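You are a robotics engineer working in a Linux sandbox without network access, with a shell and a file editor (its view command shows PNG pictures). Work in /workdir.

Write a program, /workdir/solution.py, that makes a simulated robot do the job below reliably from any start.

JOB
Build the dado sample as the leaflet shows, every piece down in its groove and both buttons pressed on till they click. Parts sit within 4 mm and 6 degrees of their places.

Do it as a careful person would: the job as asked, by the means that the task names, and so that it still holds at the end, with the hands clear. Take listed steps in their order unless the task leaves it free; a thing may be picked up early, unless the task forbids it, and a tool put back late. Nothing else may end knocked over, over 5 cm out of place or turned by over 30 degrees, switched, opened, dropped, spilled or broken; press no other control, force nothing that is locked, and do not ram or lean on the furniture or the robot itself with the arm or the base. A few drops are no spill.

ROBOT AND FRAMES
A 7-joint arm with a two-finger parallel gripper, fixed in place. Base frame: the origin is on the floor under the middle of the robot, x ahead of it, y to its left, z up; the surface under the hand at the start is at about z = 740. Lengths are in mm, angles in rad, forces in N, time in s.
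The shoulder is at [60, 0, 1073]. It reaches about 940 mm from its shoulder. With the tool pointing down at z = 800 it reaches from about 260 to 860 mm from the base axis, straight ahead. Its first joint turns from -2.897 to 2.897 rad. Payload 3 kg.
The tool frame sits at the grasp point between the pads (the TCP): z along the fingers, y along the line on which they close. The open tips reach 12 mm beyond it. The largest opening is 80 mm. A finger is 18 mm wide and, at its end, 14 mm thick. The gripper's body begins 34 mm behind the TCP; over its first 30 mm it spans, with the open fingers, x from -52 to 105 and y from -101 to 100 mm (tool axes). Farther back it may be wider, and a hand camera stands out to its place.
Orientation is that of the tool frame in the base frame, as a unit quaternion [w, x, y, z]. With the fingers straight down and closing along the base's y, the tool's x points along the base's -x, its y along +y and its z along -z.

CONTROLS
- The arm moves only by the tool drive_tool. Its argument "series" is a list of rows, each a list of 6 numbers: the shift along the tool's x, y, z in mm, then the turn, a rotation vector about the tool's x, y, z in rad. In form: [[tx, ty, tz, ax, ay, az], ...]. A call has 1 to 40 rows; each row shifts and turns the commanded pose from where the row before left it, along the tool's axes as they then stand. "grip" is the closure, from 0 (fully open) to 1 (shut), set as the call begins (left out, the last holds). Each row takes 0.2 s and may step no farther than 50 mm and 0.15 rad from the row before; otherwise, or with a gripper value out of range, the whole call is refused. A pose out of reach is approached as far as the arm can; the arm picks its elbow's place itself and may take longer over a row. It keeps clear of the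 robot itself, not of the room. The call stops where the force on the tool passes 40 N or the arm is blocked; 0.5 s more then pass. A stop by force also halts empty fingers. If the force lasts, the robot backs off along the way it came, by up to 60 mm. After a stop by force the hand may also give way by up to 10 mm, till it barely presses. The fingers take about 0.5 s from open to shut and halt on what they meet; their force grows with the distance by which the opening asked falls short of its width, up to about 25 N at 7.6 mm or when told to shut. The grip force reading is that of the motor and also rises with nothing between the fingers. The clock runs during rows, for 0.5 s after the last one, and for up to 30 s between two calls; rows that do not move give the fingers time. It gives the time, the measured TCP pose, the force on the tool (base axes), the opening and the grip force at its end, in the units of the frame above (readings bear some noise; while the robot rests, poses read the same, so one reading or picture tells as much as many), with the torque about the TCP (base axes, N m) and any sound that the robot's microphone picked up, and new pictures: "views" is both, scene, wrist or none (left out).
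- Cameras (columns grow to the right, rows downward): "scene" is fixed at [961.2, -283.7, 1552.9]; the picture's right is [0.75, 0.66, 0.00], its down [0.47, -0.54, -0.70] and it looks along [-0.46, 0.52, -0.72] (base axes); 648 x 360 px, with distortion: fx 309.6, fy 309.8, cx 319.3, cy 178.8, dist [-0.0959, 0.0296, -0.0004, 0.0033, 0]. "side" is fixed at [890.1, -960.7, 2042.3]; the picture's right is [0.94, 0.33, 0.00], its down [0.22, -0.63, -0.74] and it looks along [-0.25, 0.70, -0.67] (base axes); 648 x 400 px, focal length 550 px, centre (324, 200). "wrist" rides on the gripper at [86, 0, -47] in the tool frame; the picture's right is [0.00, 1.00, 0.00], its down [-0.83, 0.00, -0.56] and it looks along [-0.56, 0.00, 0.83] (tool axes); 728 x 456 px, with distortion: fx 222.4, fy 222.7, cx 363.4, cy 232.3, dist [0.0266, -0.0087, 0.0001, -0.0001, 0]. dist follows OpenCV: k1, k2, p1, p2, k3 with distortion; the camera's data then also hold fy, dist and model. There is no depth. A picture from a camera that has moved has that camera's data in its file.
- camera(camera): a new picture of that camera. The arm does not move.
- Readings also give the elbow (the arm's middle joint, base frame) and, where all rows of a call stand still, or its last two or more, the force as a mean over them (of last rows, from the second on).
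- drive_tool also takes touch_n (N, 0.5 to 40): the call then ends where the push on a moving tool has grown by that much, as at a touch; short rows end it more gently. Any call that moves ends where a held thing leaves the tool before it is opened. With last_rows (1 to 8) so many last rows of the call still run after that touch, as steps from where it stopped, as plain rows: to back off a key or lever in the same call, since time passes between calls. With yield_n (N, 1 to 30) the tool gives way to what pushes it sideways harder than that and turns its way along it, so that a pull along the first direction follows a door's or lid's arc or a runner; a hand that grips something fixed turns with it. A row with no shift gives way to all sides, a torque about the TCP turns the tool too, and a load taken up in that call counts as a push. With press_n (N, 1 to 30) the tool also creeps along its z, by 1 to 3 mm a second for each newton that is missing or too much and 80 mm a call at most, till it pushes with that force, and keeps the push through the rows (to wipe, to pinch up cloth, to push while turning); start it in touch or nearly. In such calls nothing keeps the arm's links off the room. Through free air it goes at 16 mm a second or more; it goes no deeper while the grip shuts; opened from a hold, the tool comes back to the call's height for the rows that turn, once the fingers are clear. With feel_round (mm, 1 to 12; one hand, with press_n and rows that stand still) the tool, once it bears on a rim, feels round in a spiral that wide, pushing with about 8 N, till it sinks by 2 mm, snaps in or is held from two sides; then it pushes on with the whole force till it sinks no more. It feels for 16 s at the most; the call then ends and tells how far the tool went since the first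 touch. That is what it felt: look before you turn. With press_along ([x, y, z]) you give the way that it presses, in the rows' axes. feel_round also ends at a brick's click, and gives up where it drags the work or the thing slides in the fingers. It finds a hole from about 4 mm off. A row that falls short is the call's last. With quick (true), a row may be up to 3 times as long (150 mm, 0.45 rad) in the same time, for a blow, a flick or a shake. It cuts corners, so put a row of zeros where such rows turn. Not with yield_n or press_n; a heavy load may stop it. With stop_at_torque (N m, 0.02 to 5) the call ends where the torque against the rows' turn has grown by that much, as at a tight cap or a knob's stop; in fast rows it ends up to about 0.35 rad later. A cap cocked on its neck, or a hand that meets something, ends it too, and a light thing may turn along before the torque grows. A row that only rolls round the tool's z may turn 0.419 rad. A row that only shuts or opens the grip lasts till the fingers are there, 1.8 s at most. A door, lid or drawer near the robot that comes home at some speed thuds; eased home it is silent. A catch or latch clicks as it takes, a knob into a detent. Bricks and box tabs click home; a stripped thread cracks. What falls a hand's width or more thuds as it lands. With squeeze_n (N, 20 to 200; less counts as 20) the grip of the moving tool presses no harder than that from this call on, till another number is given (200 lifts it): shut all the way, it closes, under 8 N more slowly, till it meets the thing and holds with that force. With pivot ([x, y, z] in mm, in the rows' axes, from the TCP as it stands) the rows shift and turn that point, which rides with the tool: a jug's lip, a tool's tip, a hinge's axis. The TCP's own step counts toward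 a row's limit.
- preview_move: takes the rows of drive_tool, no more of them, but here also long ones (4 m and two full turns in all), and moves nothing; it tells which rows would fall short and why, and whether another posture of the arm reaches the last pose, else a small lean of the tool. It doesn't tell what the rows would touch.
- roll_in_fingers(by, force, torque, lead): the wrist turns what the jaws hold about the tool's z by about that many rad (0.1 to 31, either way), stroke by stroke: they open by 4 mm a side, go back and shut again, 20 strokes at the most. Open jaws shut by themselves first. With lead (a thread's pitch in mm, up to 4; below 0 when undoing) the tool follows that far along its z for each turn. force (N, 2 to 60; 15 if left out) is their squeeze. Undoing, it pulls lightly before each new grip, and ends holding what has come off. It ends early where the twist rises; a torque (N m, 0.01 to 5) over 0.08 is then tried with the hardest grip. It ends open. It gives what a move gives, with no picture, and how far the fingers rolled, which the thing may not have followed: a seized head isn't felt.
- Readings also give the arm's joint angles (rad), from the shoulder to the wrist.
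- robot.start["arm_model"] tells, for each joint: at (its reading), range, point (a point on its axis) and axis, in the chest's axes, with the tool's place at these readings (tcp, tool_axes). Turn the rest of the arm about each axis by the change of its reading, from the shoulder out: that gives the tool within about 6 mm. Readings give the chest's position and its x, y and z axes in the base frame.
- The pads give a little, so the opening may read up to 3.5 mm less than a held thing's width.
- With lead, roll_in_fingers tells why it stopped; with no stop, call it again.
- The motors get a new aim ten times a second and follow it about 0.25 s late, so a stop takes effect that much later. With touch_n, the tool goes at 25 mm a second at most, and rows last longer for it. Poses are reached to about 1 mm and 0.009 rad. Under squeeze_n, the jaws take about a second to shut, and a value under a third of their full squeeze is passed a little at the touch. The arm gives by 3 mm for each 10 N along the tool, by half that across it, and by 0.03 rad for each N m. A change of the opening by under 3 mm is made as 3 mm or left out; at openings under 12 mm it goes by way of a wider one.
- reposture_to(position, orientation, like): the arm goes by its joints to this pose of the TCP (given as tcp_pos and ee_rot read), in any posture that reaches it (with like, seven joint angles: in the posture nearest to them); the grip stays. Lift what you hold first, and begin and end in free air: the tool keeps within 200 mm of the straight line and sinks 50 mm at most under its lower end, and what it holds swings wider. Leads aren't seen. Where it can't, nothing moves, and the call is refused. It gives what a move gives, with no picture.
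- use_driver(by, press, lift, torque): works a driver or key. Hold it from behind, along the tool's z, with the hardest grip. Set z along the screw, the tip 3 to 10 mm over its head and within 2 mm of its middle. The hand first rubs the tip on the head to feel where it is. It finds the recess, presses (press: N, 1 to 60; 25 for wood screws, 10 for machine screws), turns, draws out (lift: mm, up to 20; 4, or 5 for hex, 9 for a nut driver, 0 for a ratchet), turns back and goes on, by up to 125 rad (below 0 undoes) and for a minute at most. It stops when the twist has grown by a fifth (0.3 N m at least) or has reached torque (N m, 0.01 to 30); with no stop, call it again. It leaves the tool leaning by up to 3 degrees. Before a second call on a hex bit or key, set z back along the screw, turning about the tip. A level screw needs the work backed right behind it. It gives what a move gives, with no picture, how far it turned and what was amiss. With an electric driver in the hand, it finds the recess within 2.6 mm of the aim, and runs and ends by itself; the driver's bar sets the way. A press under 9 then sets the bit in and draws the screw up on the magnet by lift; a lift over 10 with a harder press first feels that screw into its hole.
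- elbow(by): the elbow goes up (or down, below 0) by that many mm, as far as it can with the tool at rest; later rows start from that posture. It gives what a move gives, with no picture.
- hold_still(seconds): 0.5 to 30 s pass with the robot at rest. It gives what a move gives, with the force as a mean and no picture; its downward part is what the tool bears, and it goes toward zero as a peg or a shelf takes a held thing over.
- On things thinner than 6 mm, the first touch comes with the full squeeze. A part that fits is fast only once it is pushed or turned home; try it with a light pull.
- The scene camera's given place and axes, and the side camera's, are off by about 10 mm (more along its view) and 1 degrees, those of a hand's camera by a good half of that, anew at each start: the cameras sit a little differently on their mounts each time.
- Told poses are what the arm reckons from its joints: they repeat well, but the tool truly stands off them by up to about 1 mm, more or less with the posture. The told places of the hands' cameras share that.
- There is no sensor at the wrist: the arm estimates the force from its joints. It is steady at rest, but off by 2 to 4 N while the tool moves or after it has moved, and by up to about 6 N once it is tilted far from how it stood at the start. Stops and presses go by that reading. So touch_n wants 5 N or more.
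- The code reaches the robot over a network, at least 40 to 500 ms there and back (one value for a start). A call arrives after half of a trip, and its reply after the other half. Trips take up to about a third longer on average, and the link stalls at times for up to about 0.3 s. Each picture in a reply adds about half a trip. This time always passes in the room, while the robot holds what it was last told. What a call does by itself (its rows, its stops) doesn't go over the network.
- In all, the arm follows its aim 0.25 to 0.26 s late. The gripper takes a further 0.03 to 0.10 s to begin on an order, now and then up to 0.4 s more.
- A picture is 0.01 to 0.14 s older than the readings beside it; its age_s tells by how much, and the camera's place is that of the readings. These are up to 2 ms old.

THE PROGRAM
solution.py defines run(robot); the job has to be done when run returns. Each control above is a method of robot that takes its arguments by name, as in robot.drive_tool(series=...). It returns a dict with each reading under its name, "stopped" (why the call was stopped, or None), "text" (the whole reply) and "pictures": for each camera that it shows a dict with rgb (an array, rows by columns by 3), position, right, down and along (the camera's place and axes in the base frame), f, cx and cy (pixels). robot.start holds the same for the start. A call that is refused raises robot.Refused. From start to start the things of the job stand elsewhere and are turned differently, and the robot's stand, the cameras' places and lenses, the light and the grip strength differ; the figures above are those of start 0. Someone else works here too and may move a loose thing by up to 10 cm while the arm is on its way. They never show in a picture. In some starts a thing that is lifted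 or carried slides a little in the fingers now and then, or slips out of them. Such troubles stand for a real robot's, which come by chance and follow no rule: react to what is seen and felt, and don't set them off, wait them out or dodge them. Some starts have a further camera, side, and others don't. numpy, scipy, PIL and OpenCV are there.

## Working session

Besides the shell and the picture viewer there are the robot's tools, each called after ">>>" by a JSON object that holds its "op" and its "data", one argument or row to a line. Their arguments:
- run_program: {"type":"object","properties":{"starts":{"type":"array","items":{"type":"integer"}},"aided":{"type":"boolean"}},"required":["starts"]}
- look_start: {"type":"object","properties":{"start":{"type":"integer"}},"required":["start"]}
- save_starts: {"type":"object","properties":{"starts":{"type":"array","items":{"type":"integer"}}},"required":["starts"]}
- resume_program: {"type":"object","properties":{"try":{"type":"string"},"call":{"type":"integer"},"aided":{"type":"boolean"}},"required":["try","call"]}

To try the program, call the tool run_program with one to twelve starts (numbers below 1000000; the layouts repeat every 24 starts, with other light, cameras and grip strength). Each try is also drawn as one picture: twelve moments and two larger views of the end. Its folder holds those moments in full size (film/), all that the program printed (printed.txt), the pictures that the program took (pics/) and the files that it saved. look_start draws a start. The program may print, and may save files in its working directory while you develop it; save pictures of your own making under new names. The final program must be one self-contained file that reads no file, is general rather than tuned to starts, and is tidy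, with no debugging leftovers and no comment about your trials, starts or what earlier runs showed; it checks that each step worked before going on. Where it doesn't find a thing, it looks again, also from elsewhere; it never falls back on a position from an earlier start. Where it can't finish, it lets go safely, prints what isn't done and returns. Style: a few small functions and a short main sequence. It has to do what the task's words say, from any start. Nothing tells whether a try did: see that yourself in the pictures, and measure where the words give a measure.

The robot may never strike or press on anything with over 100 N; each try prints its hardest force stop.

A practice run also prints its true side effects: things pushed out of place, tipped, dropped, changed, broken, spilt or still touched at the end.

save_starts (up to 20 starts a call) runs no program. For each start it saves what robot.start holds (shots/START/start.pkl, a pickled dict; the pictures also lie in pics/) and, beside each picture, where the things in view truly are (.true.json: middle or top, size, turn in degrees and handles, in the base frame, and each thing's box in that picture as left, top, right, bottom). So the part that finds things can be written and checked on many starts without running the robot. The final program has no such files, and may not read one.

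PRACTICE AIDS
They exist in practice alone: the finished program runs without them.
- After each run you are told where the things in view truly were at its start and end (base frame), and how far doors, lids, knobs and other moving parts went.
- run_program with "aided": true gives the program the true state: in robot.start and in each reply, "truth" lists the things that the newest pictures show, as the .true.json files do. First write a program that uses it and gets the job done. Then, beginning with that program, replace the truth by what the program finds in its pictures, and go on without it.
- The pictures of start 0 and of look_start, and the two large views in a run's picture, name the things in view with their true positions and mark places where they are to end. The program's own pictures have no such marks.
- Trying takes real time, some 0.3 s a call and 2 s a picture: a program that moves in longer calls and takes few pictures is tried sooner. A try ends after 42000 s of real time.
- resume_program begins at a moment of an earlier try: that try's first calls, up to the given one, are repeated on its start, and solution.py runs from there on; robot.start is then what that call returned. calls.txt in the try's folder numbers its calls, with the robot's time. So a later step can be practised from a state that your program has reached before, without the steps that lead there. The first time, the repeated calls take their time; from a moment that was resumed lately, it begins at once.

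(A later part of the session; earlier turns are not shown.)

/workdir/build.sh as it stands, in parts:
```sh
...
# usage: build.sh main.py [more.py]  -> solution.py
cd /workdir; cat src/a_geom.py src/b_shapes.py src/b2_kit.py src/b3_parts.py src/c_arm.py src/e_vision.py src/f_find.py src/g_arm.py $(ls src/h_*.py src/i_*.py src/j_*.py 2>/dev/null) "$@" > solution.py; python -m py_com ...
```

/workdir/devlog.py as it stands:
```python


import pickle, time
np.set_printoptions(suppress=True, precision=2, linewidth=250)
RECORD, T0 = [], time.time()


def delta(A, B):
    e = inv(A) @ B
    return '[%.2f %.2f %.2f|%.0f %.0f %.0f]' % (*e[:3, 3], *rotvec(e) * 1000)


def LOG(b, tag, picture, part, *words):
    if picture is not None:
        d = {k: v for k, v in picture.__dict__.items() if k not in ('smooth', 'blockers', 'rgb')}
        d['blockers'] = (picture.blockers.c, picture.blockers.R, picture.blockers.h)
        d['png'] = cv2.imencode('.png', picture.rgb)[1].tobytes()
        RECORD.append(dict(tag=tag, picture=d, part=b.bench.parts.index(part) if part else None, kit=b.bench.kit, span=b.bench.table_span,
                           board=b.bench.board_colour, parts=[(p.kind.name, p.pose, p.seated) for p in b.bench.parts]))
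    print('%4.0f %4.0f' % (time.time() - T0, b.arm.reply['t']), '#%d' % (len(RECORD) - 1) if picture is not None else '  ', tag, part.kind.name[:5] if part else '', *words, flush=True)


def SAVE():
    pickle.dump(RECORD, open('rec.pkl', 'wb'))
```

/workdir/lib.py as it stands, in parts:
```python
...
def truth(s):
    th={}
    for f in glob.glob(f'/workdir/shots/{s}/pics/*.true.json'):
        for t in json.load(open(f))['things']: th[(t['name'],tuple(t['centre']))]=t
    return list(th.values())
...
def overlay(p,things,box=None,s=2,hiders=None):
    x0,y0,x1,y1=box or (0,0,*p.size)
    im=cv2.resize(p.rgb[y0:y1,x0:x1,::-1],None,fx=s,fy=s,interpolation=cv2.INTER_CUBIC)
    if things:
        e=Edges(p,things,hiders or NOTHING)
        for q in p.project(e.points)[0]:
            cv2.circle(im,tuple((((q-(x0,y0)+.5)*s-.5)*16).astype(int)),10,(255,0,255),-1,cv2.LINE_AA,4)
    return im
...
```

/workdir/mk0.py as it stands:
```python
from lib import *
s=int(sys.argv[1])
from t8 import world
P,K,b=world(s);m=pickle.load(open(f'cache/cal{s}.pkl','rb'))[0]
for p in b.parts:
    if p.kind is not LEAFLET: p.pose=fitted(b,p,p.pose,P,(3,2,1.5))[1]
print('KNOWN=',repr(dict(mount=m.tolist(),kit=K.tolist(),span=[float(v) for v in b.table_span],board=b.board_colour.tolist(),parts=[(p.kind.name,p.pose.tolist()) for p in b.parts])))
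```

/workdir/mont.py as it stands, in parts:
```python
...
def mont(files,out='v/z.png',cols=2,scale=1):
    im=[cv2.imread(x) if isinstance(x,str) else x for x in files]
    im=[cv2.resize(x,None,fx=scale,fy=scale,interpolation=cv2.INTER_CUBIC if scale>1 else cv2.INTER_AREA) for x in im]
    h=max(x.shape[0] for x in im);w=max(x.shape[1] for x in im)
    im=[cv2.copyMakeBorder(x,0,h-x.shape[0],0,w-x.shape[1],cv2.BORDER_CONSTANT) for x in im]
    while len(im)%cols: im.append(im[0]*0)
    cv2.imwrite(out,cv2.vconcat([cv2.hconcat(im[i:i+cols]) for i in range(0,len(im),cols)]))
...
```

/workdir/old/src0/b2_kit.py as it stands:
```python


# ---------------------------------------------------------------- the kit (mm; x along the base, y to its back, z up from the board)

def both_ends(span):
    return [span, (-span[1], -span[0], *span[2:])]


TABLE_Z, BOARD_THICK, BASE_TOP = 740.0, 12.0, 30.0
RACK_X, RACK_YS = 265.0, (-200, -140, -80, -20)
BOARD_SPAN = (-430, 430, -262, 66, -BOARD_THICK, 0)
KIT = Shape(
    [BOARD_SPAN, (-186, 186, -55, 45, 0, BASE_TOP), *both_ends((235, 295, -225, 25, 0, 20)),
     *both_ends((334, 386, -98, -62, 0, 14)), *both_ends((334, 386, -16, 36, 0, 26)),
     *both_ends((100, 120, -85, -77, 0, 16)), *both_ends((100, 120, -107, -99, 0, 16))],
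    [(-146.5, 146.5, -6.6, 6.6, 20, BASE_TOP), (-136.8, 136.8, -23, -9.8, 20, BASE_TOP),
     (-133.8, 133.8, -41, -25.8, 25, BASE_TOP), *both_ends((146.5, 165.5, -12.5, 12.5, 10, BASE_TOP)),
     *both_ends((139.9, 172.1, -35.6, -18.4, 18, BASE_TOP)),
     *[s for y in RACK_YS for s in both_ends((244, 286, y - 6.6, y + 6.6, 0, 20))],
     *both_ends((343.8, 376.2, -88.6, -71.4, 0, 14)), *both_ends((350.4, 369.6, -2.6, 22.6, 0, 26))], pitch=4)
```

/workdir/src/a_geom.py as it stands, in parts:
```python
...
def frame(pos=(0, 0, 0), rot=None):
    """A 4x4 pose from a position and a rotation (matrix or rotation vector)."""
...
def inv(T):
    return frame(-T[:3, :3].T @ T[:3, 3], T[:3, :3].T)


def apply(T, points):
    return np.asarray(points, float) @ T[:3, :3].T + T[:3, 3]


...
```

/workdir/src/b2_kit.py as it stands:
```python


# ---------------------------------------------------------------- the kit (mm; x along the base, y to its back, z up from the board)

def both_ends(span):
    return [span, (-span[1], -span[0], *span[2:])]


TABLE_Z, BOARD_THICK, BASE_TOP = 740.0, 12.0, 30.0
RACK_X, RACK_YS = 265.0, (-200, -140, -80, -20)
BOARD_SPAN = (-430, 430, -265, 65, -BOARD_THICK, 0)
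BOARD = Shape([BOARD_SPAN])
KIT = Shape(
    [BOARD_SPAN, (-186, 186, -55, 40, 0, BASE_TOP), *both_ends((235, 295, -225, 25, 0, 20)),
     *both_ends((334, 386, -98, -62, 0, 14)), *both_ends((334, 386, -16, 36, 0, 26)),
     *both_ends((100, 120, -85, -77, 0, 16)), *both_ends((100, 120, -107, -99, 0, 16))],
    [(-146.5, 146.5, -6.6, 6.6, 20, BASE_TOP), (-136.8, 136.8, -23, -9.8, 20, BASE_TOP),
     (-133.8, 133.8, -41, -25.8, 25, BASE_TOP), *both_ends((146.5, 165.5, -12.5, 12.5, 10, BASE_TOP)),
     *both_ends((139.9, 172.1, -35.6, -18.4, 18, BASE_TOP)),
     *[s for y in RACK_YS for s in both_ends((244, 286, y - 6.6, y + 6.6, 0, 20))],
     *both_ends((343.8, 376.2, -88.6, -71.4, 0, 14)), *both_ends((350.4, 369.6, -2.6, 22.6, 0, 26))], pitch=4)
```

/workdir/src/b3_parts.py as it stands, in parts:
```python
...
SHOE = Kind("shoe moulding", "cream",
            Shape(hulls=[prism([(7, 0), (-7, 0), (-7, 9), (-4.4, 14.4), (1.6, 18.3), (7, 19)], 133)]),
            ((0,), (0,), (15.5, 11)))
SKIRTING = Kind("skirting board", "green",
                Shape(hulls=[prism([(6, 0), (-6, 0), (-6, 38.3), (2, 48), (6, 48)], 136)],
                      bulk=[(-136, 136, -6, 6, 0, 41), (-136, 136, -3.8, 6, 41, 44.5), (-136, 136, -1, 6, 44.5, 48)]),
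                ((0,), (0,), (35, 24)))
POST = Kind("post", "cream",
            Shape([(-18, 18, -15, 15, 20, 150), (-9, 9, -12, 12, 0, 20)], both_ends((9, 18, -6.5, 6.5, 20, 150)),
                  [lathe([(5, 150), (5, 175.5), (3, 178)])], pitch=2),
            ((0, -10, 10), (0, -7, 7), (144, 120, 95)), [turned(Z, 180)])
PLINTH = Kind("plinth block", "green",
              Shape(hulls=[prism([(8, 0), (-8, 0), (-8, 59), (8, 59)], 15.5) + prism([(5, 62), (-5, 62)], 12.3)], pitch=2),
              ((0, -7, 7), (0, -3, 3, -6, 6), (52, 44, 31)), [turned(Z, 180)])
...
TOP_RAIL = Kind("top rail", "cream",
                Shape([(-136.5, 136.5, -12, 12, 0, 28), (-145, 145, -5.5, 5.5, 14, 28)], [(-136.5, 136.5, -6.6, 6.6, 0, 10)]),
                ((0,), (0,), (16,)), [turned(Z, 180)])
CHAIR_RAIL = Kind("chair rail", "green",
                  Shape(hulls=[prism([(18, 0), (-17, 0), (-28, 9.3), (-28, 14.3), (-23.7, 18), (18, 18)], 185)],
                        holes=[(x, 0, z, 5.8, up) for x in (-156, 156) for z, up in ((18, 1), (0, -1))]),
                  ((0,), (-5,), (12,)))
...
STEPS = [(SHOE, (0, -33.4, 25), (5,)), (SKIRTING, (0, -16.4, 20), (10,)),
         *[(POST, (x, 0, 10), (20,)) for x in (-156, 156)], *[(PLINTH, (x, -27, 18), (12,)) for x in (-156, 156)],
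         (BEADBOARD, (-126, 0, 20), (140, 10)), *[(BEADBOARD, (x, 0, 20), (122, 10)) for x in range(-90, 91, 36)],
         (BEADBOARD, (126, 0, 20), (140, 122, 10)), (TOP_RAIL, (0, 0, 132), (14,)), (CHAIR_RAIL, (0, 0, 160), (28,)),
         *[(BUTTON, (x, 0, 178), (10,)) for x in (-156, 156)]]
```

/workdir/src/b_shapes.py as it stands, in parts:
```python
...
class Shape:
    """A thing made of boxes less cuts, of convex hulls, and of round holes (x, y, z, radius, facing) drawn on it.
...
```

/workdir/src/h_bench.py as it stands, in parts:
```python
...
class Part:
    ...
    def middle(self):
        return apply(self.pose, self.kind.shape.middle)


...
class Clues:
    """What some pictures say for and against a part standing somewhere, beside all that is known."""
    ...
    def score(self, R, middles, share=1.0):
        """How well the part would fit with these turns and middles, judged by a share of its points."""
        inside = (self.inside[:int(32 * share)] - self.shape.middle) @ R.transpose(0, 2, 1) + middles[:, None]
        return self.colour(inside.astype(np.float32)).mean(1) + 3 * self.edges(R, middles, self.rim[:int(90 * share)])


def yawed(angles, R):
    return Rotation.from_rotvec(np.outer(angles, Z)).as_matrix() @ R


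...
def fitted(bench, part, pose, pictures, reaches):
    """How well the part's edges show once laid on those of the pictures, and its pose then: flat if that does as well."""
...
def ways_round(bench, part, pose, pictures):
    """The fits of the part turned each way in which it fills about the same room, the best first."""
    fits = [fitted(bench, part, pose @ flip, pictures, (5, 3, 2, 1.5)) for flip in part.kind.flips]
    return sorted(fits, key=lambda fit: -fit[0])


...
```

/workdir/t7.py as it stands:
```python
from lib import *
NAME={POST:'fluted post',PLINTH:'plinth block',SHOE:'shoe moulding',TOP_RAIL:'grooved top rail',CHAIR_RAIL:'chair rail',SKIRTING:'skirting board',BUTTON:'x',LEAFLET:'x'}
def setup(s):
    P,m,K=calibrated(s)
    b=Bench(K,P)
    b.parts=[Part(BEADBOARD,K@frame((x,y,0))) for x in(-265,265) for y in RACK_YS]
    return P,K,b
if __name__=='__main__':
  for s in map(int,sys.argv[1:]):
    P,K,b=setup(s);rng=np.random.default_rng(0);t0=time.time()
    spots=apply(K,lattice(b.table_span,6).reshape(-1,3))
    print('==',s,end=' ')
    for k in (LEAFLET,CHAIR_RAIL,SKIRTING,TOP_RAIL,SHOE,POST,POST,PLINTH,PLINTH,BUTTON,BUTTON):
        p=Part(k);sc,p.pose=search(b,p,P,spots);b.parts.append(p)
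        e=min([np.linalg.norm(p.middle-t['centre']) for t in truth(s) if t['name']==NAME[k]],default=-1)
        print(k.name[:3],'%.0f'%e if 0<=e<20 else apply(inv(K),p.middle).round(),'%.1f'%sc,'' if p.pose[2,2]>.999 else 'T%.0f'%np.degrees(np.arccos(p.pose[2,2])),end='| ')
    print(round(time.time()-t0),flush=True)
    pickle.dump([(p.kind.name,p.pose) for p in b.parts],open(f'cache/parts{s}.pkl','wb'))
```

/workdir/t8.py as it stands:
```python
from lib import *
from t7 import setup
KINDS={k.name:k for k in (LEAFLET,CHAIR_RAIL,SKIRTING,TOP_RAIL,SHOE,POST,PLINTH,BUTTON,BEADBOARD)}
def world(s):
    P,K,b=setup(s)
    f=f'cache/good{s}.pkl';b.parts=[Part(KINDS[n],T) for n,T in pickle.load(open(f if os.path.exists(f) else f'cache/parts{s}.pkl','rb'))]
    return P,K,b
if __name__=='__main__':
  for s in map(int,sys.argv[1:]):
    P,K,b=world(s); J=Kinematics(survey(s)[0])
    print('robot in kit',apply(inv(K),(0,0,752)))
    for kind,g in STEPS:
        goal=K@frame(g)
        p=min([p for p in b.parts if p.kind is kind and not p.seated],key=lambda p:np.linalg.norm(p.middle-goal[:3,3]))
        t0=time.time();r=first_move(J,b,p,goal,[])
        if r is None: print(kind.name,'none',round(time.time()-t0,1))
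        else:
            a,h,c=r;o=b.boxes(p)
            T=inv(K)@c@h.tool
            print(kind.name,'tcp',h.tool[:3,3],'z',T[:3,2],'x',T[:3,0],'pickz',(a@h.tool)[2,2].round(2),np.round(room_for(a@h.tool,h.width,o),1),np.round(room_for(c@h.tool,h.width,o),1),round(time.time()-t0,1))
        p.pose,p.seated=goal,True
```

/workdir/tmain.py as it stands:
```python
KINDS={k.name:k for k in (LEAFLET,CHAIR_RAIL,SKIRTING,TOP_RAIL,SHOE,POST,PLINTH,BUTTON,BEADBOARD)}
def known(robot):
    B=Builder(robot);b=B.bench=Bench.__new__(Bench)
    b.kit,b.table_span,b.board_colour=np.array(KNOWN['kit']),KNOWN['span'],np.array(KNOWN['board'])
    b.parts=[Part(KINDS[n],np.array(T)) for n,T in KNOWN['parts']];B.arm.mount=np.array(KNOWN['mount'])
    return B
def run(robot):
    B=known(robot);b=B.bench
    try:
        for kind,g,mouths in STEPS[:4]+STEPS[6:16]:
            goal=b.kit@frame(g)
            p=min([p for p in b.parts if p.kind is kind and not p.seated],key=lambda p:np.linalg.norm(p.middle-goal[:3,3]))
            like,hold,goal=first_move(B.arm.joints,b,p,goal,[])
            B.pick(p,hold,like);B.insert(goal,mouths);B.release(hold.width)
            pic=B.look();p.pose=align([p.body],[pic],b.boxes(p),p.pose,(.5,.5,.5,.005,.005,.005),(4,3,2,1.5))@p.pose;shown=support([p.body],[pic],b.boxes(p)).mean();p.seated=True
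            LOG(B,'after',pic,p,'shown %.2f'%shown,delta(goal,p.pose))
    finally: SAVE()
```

>>> {"op": "run_program", "data": {
  "starts": [0]
}}

```text
start 0: the program ran to its end; ended at 705 s after 458 calls; force stops 0; side effects: none; picture: runs/014_start0/film.png
truly, at the start (base frame, mm): beadboard middle [251.0, 414.0, 813.0], turned -45.0 degrees; beadboard middle [294.0, 456.0, 813.0], turned -45.0 degrees; beadboard middle [336.0, 498.0, 813.0], turned -45.0 degrees; beadboard middle [378.0, 541.0, 813.0], turned -45.0 degrees; fluted post middle [381.0, 647.0, 841.0], turned 50.0 degrees; plinth block middle [209.0, 475.0, 783.0], turned 130.0 degrees; beadboard middle [626.0, 39.0, 813.0], turned -45.0 degrees; beadboard middle [668.0, 81.0, 813.0], turned -45.0 degrees; beadboard middle [711.0, 124.0, 813.0], turned -45.0 degrees; beadboard middle [753.0, 166.0, 813.0], turned -45.0 degrees; fluted post middle [792.0, 270.0, 829.0], turned 122.0 degrees; plinth block middle [845.0, 173.0, 783.0], turned 131.0 degrees; skirting board middle [515.0, 303.0, 776.0], turned -45.0 degrees; shoe moulding middle [484.0, 271.0, 761.0], turned -45.0 degrees; grooved top rail middle [450.0, 237.0, 766.0], turned -45.0 degrees; chair rail middle [408.0, 196.0, 761.0], turned -45.0 degrees
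truly, at the end (base frame, mm): beadboard middle [668.0, 279.0, 831.0], turned -45.0 degrees; beadboard middle [541.0, 406.0, 831.0], turned -46.0 degrees; beadboard middle [516.0, 431.0, 831.0], turned -46.0 degrees; beadboard middle [491.0, 456.0, 831.0], turned -45.0 degrees; fluted post middle [470.0, 477.0, 849.0], turned -45.0 degrees; plinth block middle [209.0, 475.0, 783.0], turned 130.0 degrees; beadboard middle [642.0, 304.0, 831.0], turned -46.0 degrees; beadboard middle [617.0, 330.0, 831.0], turned -46.0 degrees; beadboard middle [591.0, 355.0, 831.0], turned -46.0 degrees; beadboard middle [566.0, 381.0, 831.0], turned -46.0 degrees; fluted post middle [690.0, 257.0, 849.0], turned -45.0 degrees; plinth block middle [845.0, 173.0, 783.0], turned 131.0 degrees; skirting board middle [568.0, 355.0, 796.0], turned -45.0 degrees; shoe moulding middle [555.0, 343.0, 786.0], turned -45.0 degrees; grooved top rail middle [576.0, 370.0, 910.0], turned 135.0 degrees; chair rail middle [576.0, 363.0, 935.0], turned -45.0 degrees
559    grip top r True [0.09 -0.28 0.20|-2 -1 1] [0.44 -0.21 0.10|4 3 2] 24.1 25.2
 825  572 #58 held top r shown 0.06 [0.00 -0.12 -0.08|-0 -1 1] drift [0.08 0.65 -0.30|0 -2 1]
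 851  581    peck top r 14 (0, 0, 0) [0.14 0.05 15.86|4 -7 -4] -> [0.18 0.23 11.66|2 3 -4] False [0.0, -1.3, 2.5]
 855  583    peck top r 0 (0, 0, 0) [0.18 0.23 11.66|2 3 -4] -> [0.45 0.50 11.66|6 -0 -2] True [-0.7, -1.1, 0.3]
 856  583 #59 held top r shown 0.09 [-0.00 0.00 0.00|0 -0 0] drift [0.15 0.51 -0.30|0 -2 2]
 859  585 #60 after top r shown 0.23 [0.43 0.29 11.79|5 -2 -2]
 863  590 #61 hover chair shown 0.55 [4.48 0.08 -0.24|0 -0 1]
 869  598    grip chair True [0.57 -0.57 0.21|-0 1 3] [0.57 -0.71 0.21|-0 1 3] 45.6 24.5
 878  605 #62 held chair shown 0.57 [0.00 -0.35 -0.58|0 -4 -3] drift [-0.16 0.03 -0.21|0 -2 0]
 882  608    peck chair 28 (0, 0, 0) [-0.14 -0.21 29.48|2 1 3] -> [-0.13 0.47 27.07|-0 1 5] True [-0.9, 0.3, 0.5]
 887  611    peck chair 28 (0.0, 0.5, 0) [-0.07 0.40 30.07|-0 1 5] -> [0.08 0.68 27.07|-0 1 5] True [-1.8, -0.8, -0.1]
 897  620    peck chair 28 (0.0, -0.5, 0) [-0.22 -0.43 29.78|2 1 5] -> [-0.28 -0.36 27.08|2 1 5] True [-1.5, 0.8, -0.5]
 907  628    peck chair 28 (0.5, 0.0, 0) [0.29 0.18 30.08|-0 1 5] -> [0.29 0.47 27.28|-0 1 5] True [-1.7, -0.2, -0.8]
 912  632    peck chair 28 (-0.5, 0.0, 0) [-0.85 0.04 30.57|-0 1 5] -> [-0.75 0.43 27.09|2 -1 5] False [-0.8, -0.4, 4.1]
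 926  647    peck chair 28 (0.5, 0.5, 0) [1.00 1.17 29.38|-0 1 3] -> [0.99 1.20 26.99|2 1 5] True [-0.5, 0.5, 0.5]
 941  661    peck chair 28 (-0.5, -0.5, 0) [-0.28 -1.09 29.87|-0 1 5] -> [0.01 -0.52 26.98|-0 1 5] True [-1.7, 1.9, -0.1]
 952  672    peck chair 28 (0.5, -0.5, 0) [0.43 -0.50 29.98|2 1 3] -> [0.44 -0.81 26.88|-0 1 5] True [-1.7, -1.3, -0.1]
 957  675    peck chair 28 (-0.5, 0.5, 0) [-0.64 0.68 30.27|-0 1 5] -> [-0.48 0.68 27.07|-0 1 5] True [-0.5, -1.0, 0.8]
 972  689    peck chair 28 (0.0, 0.9, 0) [0.57 0.89 29.68|-0 1 5] -> [0.73 0.75 27.28|-0 1 3] True [0.0, -0.2, 0.7]
 980  697    peck chair 28 (0.0, -0.9, 0) [-0.28 -0.95 30.27|-0 1 5] -> [-0.06 -0.45 27.17|-0 1 5] True [-0.5, -1.2, 0.6]
 984  700    peck chair 28 (0.9, 0.0, 0) [0.92 0.11 29.58|-0 1 5] -> [1.05 0.06 24.48|1 8 5] False [-0.4, -0.4, 0.9]
 992  702    peck chair 0 (0.9, 0.0, 0) [1.05 0.06 24.48|1 8 5] -> [1.62 -0.11 15.80|5 5 5] True [-1.7, -0.8, 0.1]
 993  702 #63 held chair shown 0.05 [-0.00 0.01 0.12|0 1 -0] drift [-0.08 -0.03 -0.15|0 -1 1]
 996  705 #64 after chair shown 0.06 [1.50 -0.23 15.60|5 5 4]
```

```bash
cd /workdir && sed -n '9,200p' runs/014_start0/printed.txt | grep -v "hover\|grip " | head -95 | cut -c1-150 | sed 's/\[-\?[0-9.]*, -\?[0-9.]*, -\?[0-9.]*\]$//'
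```

```text
  41   40 #5 held skirt shown 0.16 [0.00 0.10 -0.28|0 -0 -0] drift [0.33 0.48 0.27|2 -2 -1]
  46   42    peck skirt 10 (0, 0, 0) [-0.10 -0.12 11.57|-3 -1 -3] -> [-0.31 0.18 6.77|-5 -8 -3] False 
  52   45    peck skirt 0 (0, 0, 0) [-0.31 0.18 6.77|-5 -8 -3] -> [-0.80 0.64 -0.93|-1 0 -1] True 
  53   45 #6 held skirt shown 0.40 [0.00 0.13 -0.66|0 -1 -1] drift [0.09 0.16 0.57|3 -3 0]
  57   47 #7 after skirt shown 0.51 [-0.45 0.07 -0.57|-1 -4 -1]
  76   68 #9 held post shown 0.67 [-0.05 -0.60 -0.48|2 -2 -1] drift [0.39 0.22 -0.23|-0 -1 -0]
  86   78    peck post 20 (0, 0, 0) [0.04 0.23 21.52|2 -2 -2] -> [0.28 0.67 15.73|-1 -3 -2] False 
  93   81    peck post 0 (0, 0, 0) [0.28 0.67 15.73|-1 -3 -2] -> [0.44 0.12 -1.07|-3 -4 -2] False 
  94   81 #10 held post shown 0.70 [0.06 -0.00 -0.36|-3 3 0] drift [0.19 0.19 0.05|0 1 -0]
  97   83 #11 after post shown 0.71 [0.03 -0.09 -1.30|0 1 -1]
 120  114 #13 held post shown 0.64 [0.81 -0.54 -0.03|12 1 -2] drift [-0.06 0.15 -0.42|1 -1 1]
 132  125    peck post 20 (0, 0, 0) [-0.06 -0.27 21.51|-1 4 1] -> [-0.19 0.57 15.81|-1 4 1] False 
 137  128    peck post 0 (0, 0, 0) [-0.19 0.57 15.81|-1 4 1] -> [-0.15 0.28 -0.19|-1 4 1] False 
 138  128 #14 held post shown 0.70 [0.29 -0.03 -0.11|-1 3 0] drift [0.03 0.15 -0.41|1 -1 1]
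 141  132 #15 after post shown 0.63 [-0.87 0.00 -0.66|0 7 1]
 157  150 #17 held beadb shown 0.49 [-0.26 -0.44 -0.16|1 4 -1] drift [0.15 -0.05 -0.12|1 -0 -0]
 165  158    peck beadb 140 (0, 0, 0) [-0.19 0.23 141.52|-0 -2 2] -> [-0.32 -0.35 135.93|-0 -2 2] False 
 180  163 #18 held beadb shown 0.82 [-0.00 -0.13 -0.00|-0 0 -0] drift [0.40 -0.03 -0.14|0 0 -0]
 189  168    peck beadb 10 (0, 0, 0) [0.04 -0.09 12.21|-1 -4 3] -> [0.19 0.05 5.81|-1 -4 3] False 
 193  169    peck beadb 0 (0, 0, 0) [0.19 0.05 5.81|-1 -4 3] -> [0.27 0.12 -1.99|-1 -4 3] False 
solution.py:1064: RuntimeWarning: Mean of empty slice.
  LOG(self, 'held', picture, part, 'shown %.2f' % support([part.body], [picture], self.bench.boxes(part)).mean(),
numpy/_core/_methods.py:144: RuntimeWarning: invalid va
  ret = ret.dtype.type(ret / rcount)
 194  169 #19 held beadb shown nan [0.00 -0.00 0.00|0 0 -0] drift [0.46 0.03 -0.08|0 0 -1]
 198  172 #20 after beadb shown 0.63 [0.24 0.02 -2.05|1 -4 3]
 216  196 #22 held beadb shown 0.57 [0.06 -0.58 -0.20|4 -1 -1] drift [-0.10 -0.08 -0.19|-0 -0 -1]
 222  200    peck beadb 122 (0, 0, 0) [-0.33 -0.16 123.67|4 1 0] -> [-0.39 0.33 117.37|4 1 0] False 
 238  205 #23 held beadb shown 0.52 [-0.13 -0.19 -0.05|2 -2 -1] drift [0.14 -0.26 0.04|-1 -1 -1]
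 260  213    peck beadb 10 (0, 0, 0) [-0.15 -0.18 11.50|1 -1 -3] -> [0.13 0.26 9.30|2 -3 -1] True 
 293  227    peck beadb 10 (0.0, 0.5, 0) [-0.03 0.60 12.19|-5 -4 -1] -> [-0.23 1.02 6.79|1 -1 1] False 
 299  229    peck beadb 0 (0.0, 0.5, 0) [-0.23 1.02 6.79|1 -1 1] -> [0.55 0.80 -1.31|1 -1 1] False 
 300  229 #24 held beadb shown 0.52 [0.10 -0.10 0.20|4 -1 -0] drift [0.15 -0.36 0.11|-2 -2 -1]
 304  232 #25 after beadb shown 0.57 [0.64 0.66 -1.65|5 -0 -0]
 321  250 #27 held beadb shown 0.43 [-0.17 -0.51 -0.06|3 -9 -1] drift [-0.08 -0.02 -0.25|-1 -1 -1]
 340  264    peck beadb 122 (0, 0, 0) [0.29 0.33 124.61|2 0 1] -> [0.22 -0.46 117.71|2 0 1] False 
 353  269 #28 held beadb shown 0.53 [0.19 -0.17 -0.25|-0 2 -1] drift [0.02 -0.20 -0.11|-1 -2 -1]
 371  276    peck beadb 10 (0, 0, 0) [-0.22 -0.06 11.73|6 -1 -1] -> [-0.24 0.35 5.53|8 -0 1] False 
 376  278    peck beadb 0 (0, 0, 0) [-0.24 0.35 5.53|8 -0 1] -> [-0.17 0.70 -1.47|8 -0 1] False 
 377  278 #29 held beadb shown 0.49 [0.11 -0.12 -0.08|5 -4 -1] drift [-0.03 -0.32 -0.09|-1 -2 -2]
 380  280 #30 after beadb shown 0.62 [-0.60 0.62 -1.44|7 4 2]
 397  298 #32 held beadb shown 0.46 [-0.05 -0.38 -0.03|3 1 -1] drift [-0.01 -0.18 -0.21|-0 -2 -2]
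 401  301    peck beadb 122 (0, 0, 0) [-0.20 -0.13 124.49|1 -3 5] -> [-0.20 0.14 118.59|1 -3 3] False 
 416  306 #33 held beadb shown 0.48 [0.00 -0.23 -0.10|1 -1 -1] drift [0.04 -0.29 -0.13|-1 -2 -1]
 433  313    peck beadb 10 (0, 0, 0) [-0.06 -0.13 11.81|-1 -0 -0] -> [-0.46 0.51 6.10|3 1 3] False 
 440  315    peck beadb 0 (0, 0, 0) [-0.46 0.51 6.10|3 1 3] -> [-0.47 0.50 -2.09|5 2 3] False 
 441  315 #34 held beadb shown 0.46 [0.12 -0.06 -0.59|5 -4 -1] drift [0.03 -0.27 0.31|-0 -1 -1]
 444  318 #35 after beadb shown 0.62 [-0.59 0.49 -2.04|6 4 3]
 464  342 #37 held beadb shown 0.56 [-0.33 -0.41 -0.07|-1 -1 -1] drift [0.18 0.24 -0.25|0 -0 0]
 470  347    peck beadb 122 (0, 0, 0) [-0.26 -0.05 123.89|-3 -5 1] -> [-0.25 -0.05 119.59|-3 -5 1] True 
 474  348 #38 held beadb shown 0.57 [-0.08 -0.16 -0.23|1 0 -1] drift [0.13 0.21 -0.49|-0 -0 -1]
 493  358    peck beadb 10 (0, 0, 0) [0.14 -0.16 11.64|0 3 3] -> [0.44 -0.16 5.84|0 3 3] False 
 496  359    peck beadb 0 (0, 0, 0) [0.44 -0.16 5.84|0 3 3] -> [0.52 0.62 -1.86|0 3 3] False 
 497  359 #39 held beadb shown 0.38 [-0.10 0.01 -0.33|0 0 -0] drift [0.07 0.26 -0.02|1 -2 1]
 500  362 #40 after beadb shown 0.58 [0.75 0.29 -2.04|1 1 2]
 517  380 #42 held beadb shown 0.54 [-0.23 -0.49 -0.24|1 4 -1] drift [0.04 0.09 -0.33|-0 -0 -0]
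 532  394    peck beadb 122 (0, 0, 0) [-0.71 -0.72 124.13|1 -1 4] -> [-0.63 -0.66 118.73|1 -1 4] False 
 548  399 #43 held beadb shown 0.43 [-0.30 0.04 -0.69|-3 1 0] drift [0.02 0.24 -0.10|1 -1 0]
 575  414    peck beadb 10 (0, 0, 0) [0.21 -0.14 12.09|3 -2 3] -> [0.23 -0.01 6.39|3 -2 3] False 
 580  416    peck beadb 0 (0, 0, 0) [0.23 -0.01 6.39|3 -2 3] -> [0.18 0.20 -1.31|3 -2 3] False 
 581  416 #44 held beadb shown 0.54 [0.07 -0.07 -0.22|2 1 0] drift [-0.10 0.14 -0.30|1 -2 0]
 584  418 #45 after beadb shown 0.54 [-0.06 -0.54 -1.01|-3 -3 3]
 602  437 #47 held beadb shown 0.50 [-0.23 -0.51 -0.20|1 1 -2] drift [-0.14 0.15 -0.24|-0 0 0]
 617  452    peck beadb 122 (0, 0, 0) [-0.17 -0.53 123.90|0 3 -1] -> [0.12 -0.67 117.50|0 3 -1] False 
 624  457 #48 held beadb shown 0.47 [-0.44 -0.06 -1.17|0 2 -0] drift [0.22 0.39 -0.28|1 -1 0]
 644  471    peck beadb 10 (0, 0, 0) [0.04 0.68 12.12|2 3 -1] -> [-0.16 0.46 5.22|2 3 -1] False 
 647  473    peck beadb 0 (0, 0, 0) [-0.16 0.46 5.22|2 3 -1] -> [0.02 0.31 -0.88|-0 3 -1] False 
 648  473 #49 held beadb shown 0.42 [0.01 0.02 -0.15|-0 1 1] drift [0.17 0.53 -0.32|1 -1 1]
 652  476 #50 after beadb shown 0.55 [-0.31 0.26 -0.92|2 1 -2]
 676  501 #52 held beadb shown 0.37 [-0.23 -0.33 0.21|1 -2 -0] drift [0.28 0.01 -0.28|-1 -1 -0]
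 696  514    peck beadb 140 (0, 0, 0) [-0.07 0.11 142.40|1 3 -3] -> [-0.27 0.17 135.30|1 3 -3] False 
 699  515 #53 held beadb shown 0.47 [-0.14 -0.23 -0.47|2 -1 -0] drift [0.24 -0.19 -0.47|-0 -1 -1]
 742  530    peck beadb 122 (0, 0, 0) [-0.01 -0.15 124.01|3 -4 -2] -> [0.13 -0.72 118.31|3 -4 -2] False 
 761  535 #54 held beadb shown nan [0.00 -0.00 0.00|0 0 -0] drift [-0.31 -0.40 0.17|1 0 -0]
 774  539    peck beadb 10 (0, 0, 0) [0.05 0.23 12.12|-2 3 2] -> [0.36 0.32 9.23|5 3 0] True 
 786  543    peck beadb 10 (0.0, 0.5, 0) [-0.02 0.45 12.62|-2 3 2] -> [-0.38 0.80 6.42|0 4 2] False 
 793  545    peck beadb 0 (0.0, 0.5, 0) [-0.38 0.80 6.42|0 4 2] -> [-0.44 0.57 -1.39|-0 5 2] False 
 794  545 #55 held beadb shown nan [0.00 -0.00 0.00|0 -0 -0] drift [0.15 -0.18 0.55|0 0 0]
 798  548 #56 after beadb shown 0.92 [0.02 0.04 -1.78|3 5 1]
 825  572 #58 held top r shown 0.06 [0.00 -0.12 -0.08|-0 -1 1] drift [0.08 0.65 -0.30|0 -2 1]
 851  581    peck top r 14 (0, 0, 0) [0.14 0.05 15.86|4 -7 -4] -> [0.18 0.23 11.66|2 3 -4] False 
 855  583    peck top r 0 (0, 0, 0) [0.18 0.23 11.66|2 3 -4] -> [0.45 0.50 11.66|6 -0 -2] True 
 856  583 #59 held top r shown 0.09 [-0.00 0.00 0.00|0 -0 0] drift [0.15 0.51 -0.30|0 -2 2]
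 859  585 #60 after top r shown 0.23 [0.43 0.29 11.79|5 -2 -2]
 878  605 #62 held chair shown 0.57 [0.00 -0.35 -0.58|0 -4 -3] drift [-0.16 0.03 -0.21|0 -2 0]
 882  608    peck chair 28 (0, 0, 0) [-0.14 -0.21 29.48|2 1 3] -> [-0.13 0.47 27.07|-0 1 5] True 
 887  611    peck chair 28 (0.0, 0.5, 0) [-0.07 0.40 30.07|-0 1 5] -> [0.08 0.68 27.07|-0 1 5] True 
 897  620    peck chair 28 (0.0, -0.5, 0) [-0.22 -0.43 29.78|2 1 5] -> [-0.28 -0.36 27.08|2 1 5] True 
 907  628    peck chair 28 (0.5, 0.0, 0) [0.29 0.18 30.08|-0 1 5] -> [0.29 0.47 27.28|-0 1 5] True 
 912  632    peck chair 28 (-0.5, 0.0, 0) [-0.85 0.04 30.57|-0 1 5] -> [-0.75 0.43 27.09|2 -1 5] False 
 926  647    peck chair 28 (0.5, 0.5, 0) [1.00 1.17 29.38|-0 1 3] -> [0.99 1.20 26.99|2 1 5] True 
 941  661    peck chair 28 (-0.5, -0.5, 0) [-0.28 -1.09 29.87|-0 1 5] -> [0.01 -0.52 26.98|-0 1 5] True 
 952  672    peck chair 28 (0.5, -0.5, 0) [0.43 -0.50 29.98|2 1 3] -> [0.44 -0.81 26.88|-0 1 5] True 
 957  675    peck chair 28 (-0.5, 0.5, 0) [-0.64 0.68 30.27|-0 1 5] -> [-0.48 0.68 27.07|-0 1 5] True 
 972  689    peck chair 28 (0.0, 0.9, 0) [0.57 0.89 29.68|-0 1 5] -> [0.73 0.75 27.28|-0 1 3] True 
```

```bash
cd /workdir
export OMP_NUM_THREADS=1; python rec.py 014 57,58,62,23 1 all "(64,0,664,456)"
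```

```text
(no output)
```

View /workdir/v/z.png

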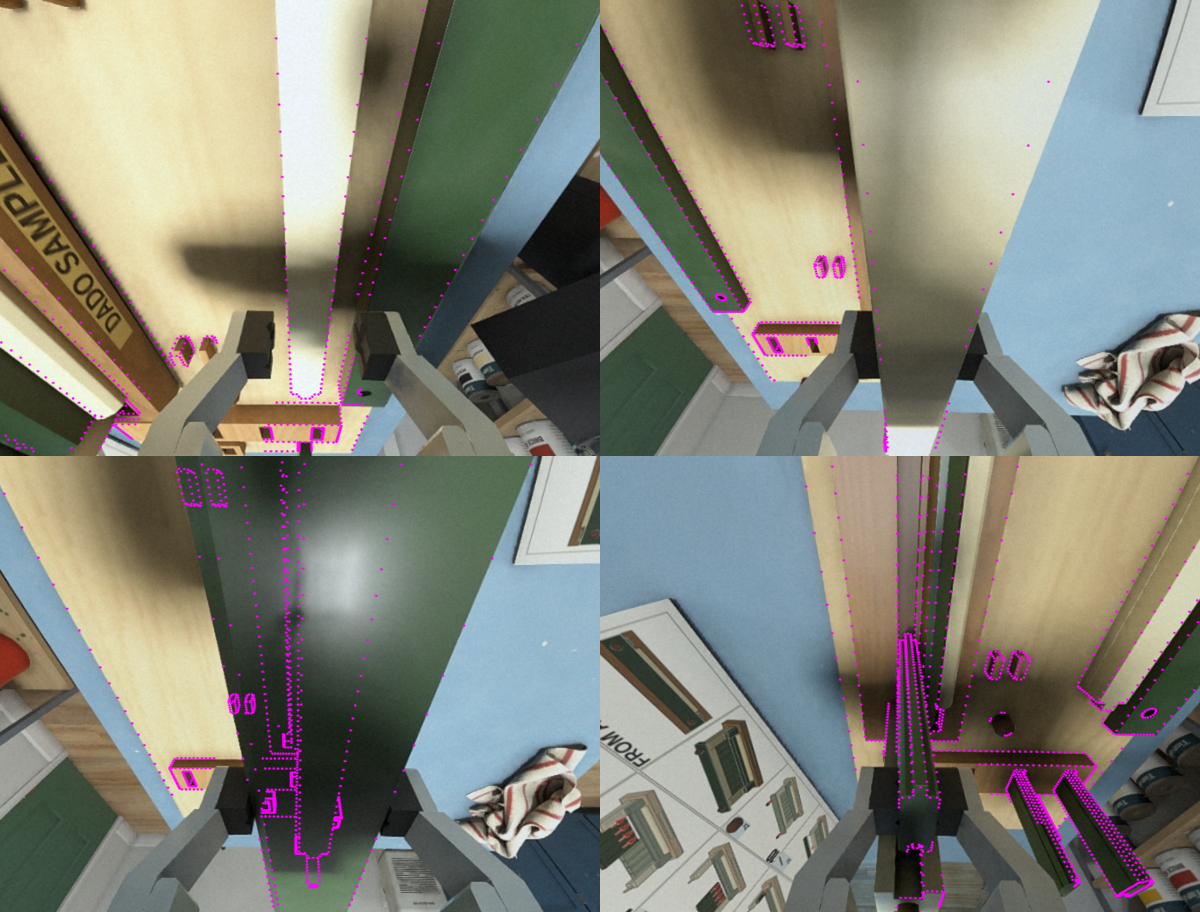

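```bash
cd /workdir && export OMP_NUM_THREADS=1 && python - <<'EOF'
import re
s=open('src/b2_kit.py').read()
s=s.replace("(-146.5, 146.5, -6.6, 6.6, 20, BASE_TOP)","(-146.5, 146.5, -6.6, 6.6, 18, BASE_TOP)").replace("(146.5, 165.5, -12.5, 12.5, 10, BASE_TOP)","(146.5, 165.5, -12.5, 12.5, 8, BASE_TOP)")
open('src/b2_kit.py','w').write(s)
s=open('src/b3_parts.py').read()
s=s.replace("Shape([(-18, 18, -15, 15, 20, 150), (-9, 9, -12, 12, 0, 20)], both_ends((9, 18, -6.5, 6.5, 20, 150))","Shape([(-18, 18, -15, 15, 22, 150), (-9, 9, -12, 12, 0, 22)], both_ends((9, 18, -6.5, 6.5, 22, 150))")
s=s.replace("(x, 0, 10), (20,))","(x, 0, 8), (22,))").replace(", 0, 20), (140, 10))",", 0, 18), (140, 12))").replace("(x, 0, 20), (122, 10))","(x, 0, 18), (122, 12))").replace("(126, 0, 20), (140, 122, 10)","(126, 0, 18), (140, 122, 12)")
s=s.replace("(0, 0, 132), (14,)","(0, 0, 130), (14,)").replace("(0, 0, 160), (28,)","(0, 0, 158), (28,)").replace("(x, 0, 178), (10,)","(x, 0, 176), (10,)")
open('src/b3_parts.py','w').write(s)
EOF
cat > t12.py <<'EOF'
from t7 import *
# best pose from truth: try faces x yaws about the true centre
def from_truth(b,p,P,t,clues):
    F=np.array(p.kind.faces);R=np.concatenate([yawed(np.radians(np.arange(0,360,2.)),f) for f in F])
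    sc=clues.score(R,np.tile(np.array(t['centre'],float),(len(R),1)))
    out=[]
    for k in np.argsort(-sc)[:4]:
        shown,pose=ways_round(b,p,fitted(b,p,frame(t['centre'],R[k])@frame(-p.kind.shape.middle),P,(6,4,3,2))[1],P)[0]
        c=clues.score(pose[None,:3,:3],apply(pose,p.kind.shape.middle[None]))[0]
        out.append((c+2*shown,c,shown,pose))
    return max(out,key=lambda o:o[0])
if __name__=='__main__':
  for s in map(int,sys.argv[1:]):
    P,K,b=setup(s);print('==',s,end=' ')
    for k in (CHAIR_RAIL,SKIRTING,TOP_RAIL,SHOE,POST,PLINTH):
        for t in truth(s):
            if t['name']==NAME[k]:
                p=Part(k);tot,c,shown,p.pose=from_truth(b,p,P,t,Clues(b,p,P));b.parts.append(p)
                print(k.name[:3],apply(inv(K),t['centre']).round(),'e%.0f c%.1f s%.2f'%(np.linalg.norm(p.middle-t['centre']),c,shown),end='| ')
    print(flush=True);pickle.dump([(p.kind.name,p.pose) for p in b.parts],open(f'cache/true{s}.pkl','wb'))
EOF
(python t12.py 0 8 14 > v/a.txt & python t12.py 16 17 7 > v/b.txt; wait; cat v/a.txt v/b.txt)
```

```text
== 0 cha [  -0. -242.   10.] e1 c2.4 s0.59| ski [ -0. -91.  25.] e2 c1.7 s0.54| top [   1. -183.   15.] e1 c1.5 s0.63| sho [   0. -135.   10.] e1 c1.7 s0.68| pos [-339.   58.   89.] e1 c1.6 s0.60| pos [219.  82.  78.] e1 c1.7 s0.63| pli [-338. -186.   31.] e1 c1.6 s0.55| pli [325.  51.  32.] e2 c1.8 s0.58| 
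== 8 cha [  42. -245.   10.] e1 c2.4 s0.57| ski [ -0. -92.  25.] e1 c1.8 s0.54| top [  -1. -185.   15.] e1 c0.6 s0.66| sho [  -1. -137.   10.] e1 c1.5 s0.66| pos [-401. -183.   90.] e1 c1.3 s0.61| pos [ 404. -119.   90.] e1 c1.5 s0.67| pli [-252. -259.   32.] e3 c1.8 s0.62| pli [ 188. -182.   32.] e1 c1.7 s0.60| 
== 14 cha [  59. -274.    8.] e2 c2.3 s0.42| ski [ -1. -91.  25.] e1 c1.8 s0.61| top [  -1. -183.   15.] e1 c1.1 s0.61| sho [  -1. -135.   10.] e1 c1.4 s0.61| pos [-540.  -23.    3.] e1 c1.9 s0.62| pos [ 454. -168.   78.] e1 c1.7 s0.67| pli [-287.   51.   31.] e1 c1.8 s0.58| pli [323. -39.  32.] e2 c1.7 s0.57| 
== 16 cha [  -0. -242.   10.] e1 c2.3 s0.67| ski [ -1. -92.  25.] e1 c1.8 s0.64| top [  -1. -184.   15.] e1 c1.3 s0.68| sho [  -1. -136.   10.] e1 c1.5 s0.66| pos [-389.   54.   90.] e1 c1.4 s0.61| pos [289. 176.   7.] e1 c1.4 s0.70| pli [-347. -223.   32.] e2 c1.8 s0.63| pli [354. -44.  32.] e1 c1.5 s0.65| 
== 17 cha [  -0. -242.   10.] e1 c2.3 s0.55| ski [  0. -91.  25.] e1 c1.8 s0.48| top [  -0. -183.   15.] e1 c1.4 s0.59| sho [   0. -135.   10.] e1 c1.5 s0.55| pos [-398. -127.   90.] e1 c1.5 s0.53| pos [ 552. -207.    7.] e1 c2.0 s0.61| pli [-415.   18.   32.] e3 c1.9 s0.50| pli [ 376. -247.   32.] e3 c1.9 s0.52| 
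== 7 cha [   1. -243.   10.] e1 c2.4 s0.46| ski [  1. -93.  25.] e2 c1.8 s0.43| top [  28. -180.   15.] e1 c1.4 s0.50| sho [   1. -137.   10.] e2 c1.6 s0.58| pos [-284. -248.   89.] e1 c1.1 s0.52| pos [219.  27.  90.] e2 c1.4 s0.54| pli [-423. -189.   31.] e1 c2.0 s0.52| pli [ 296. -286.   20.] e2 c1.8 s0.47| 
```

```bash
cd /workdir && export OMP_NUM_THREADS=1 && (python t12.py 1 2 3 4 5 6 9 10 11 > v/a.txt 2>&1 &  python t12.py 12 13 15 18 19 20 21 22 23 > v/b.txt 2>&1 & ) ; python - <<'EOF'
from t8 import *
ims=[]
for s,ks in ((8,(2,3)),(16,(1,3))):
    P,K,b=world(s)
    for k in ks: ims.append(overlay(P[k],[b.parts[8].body],None,.8))
mont(ims,cols=2)
EOF
```

```text
(no output)
```

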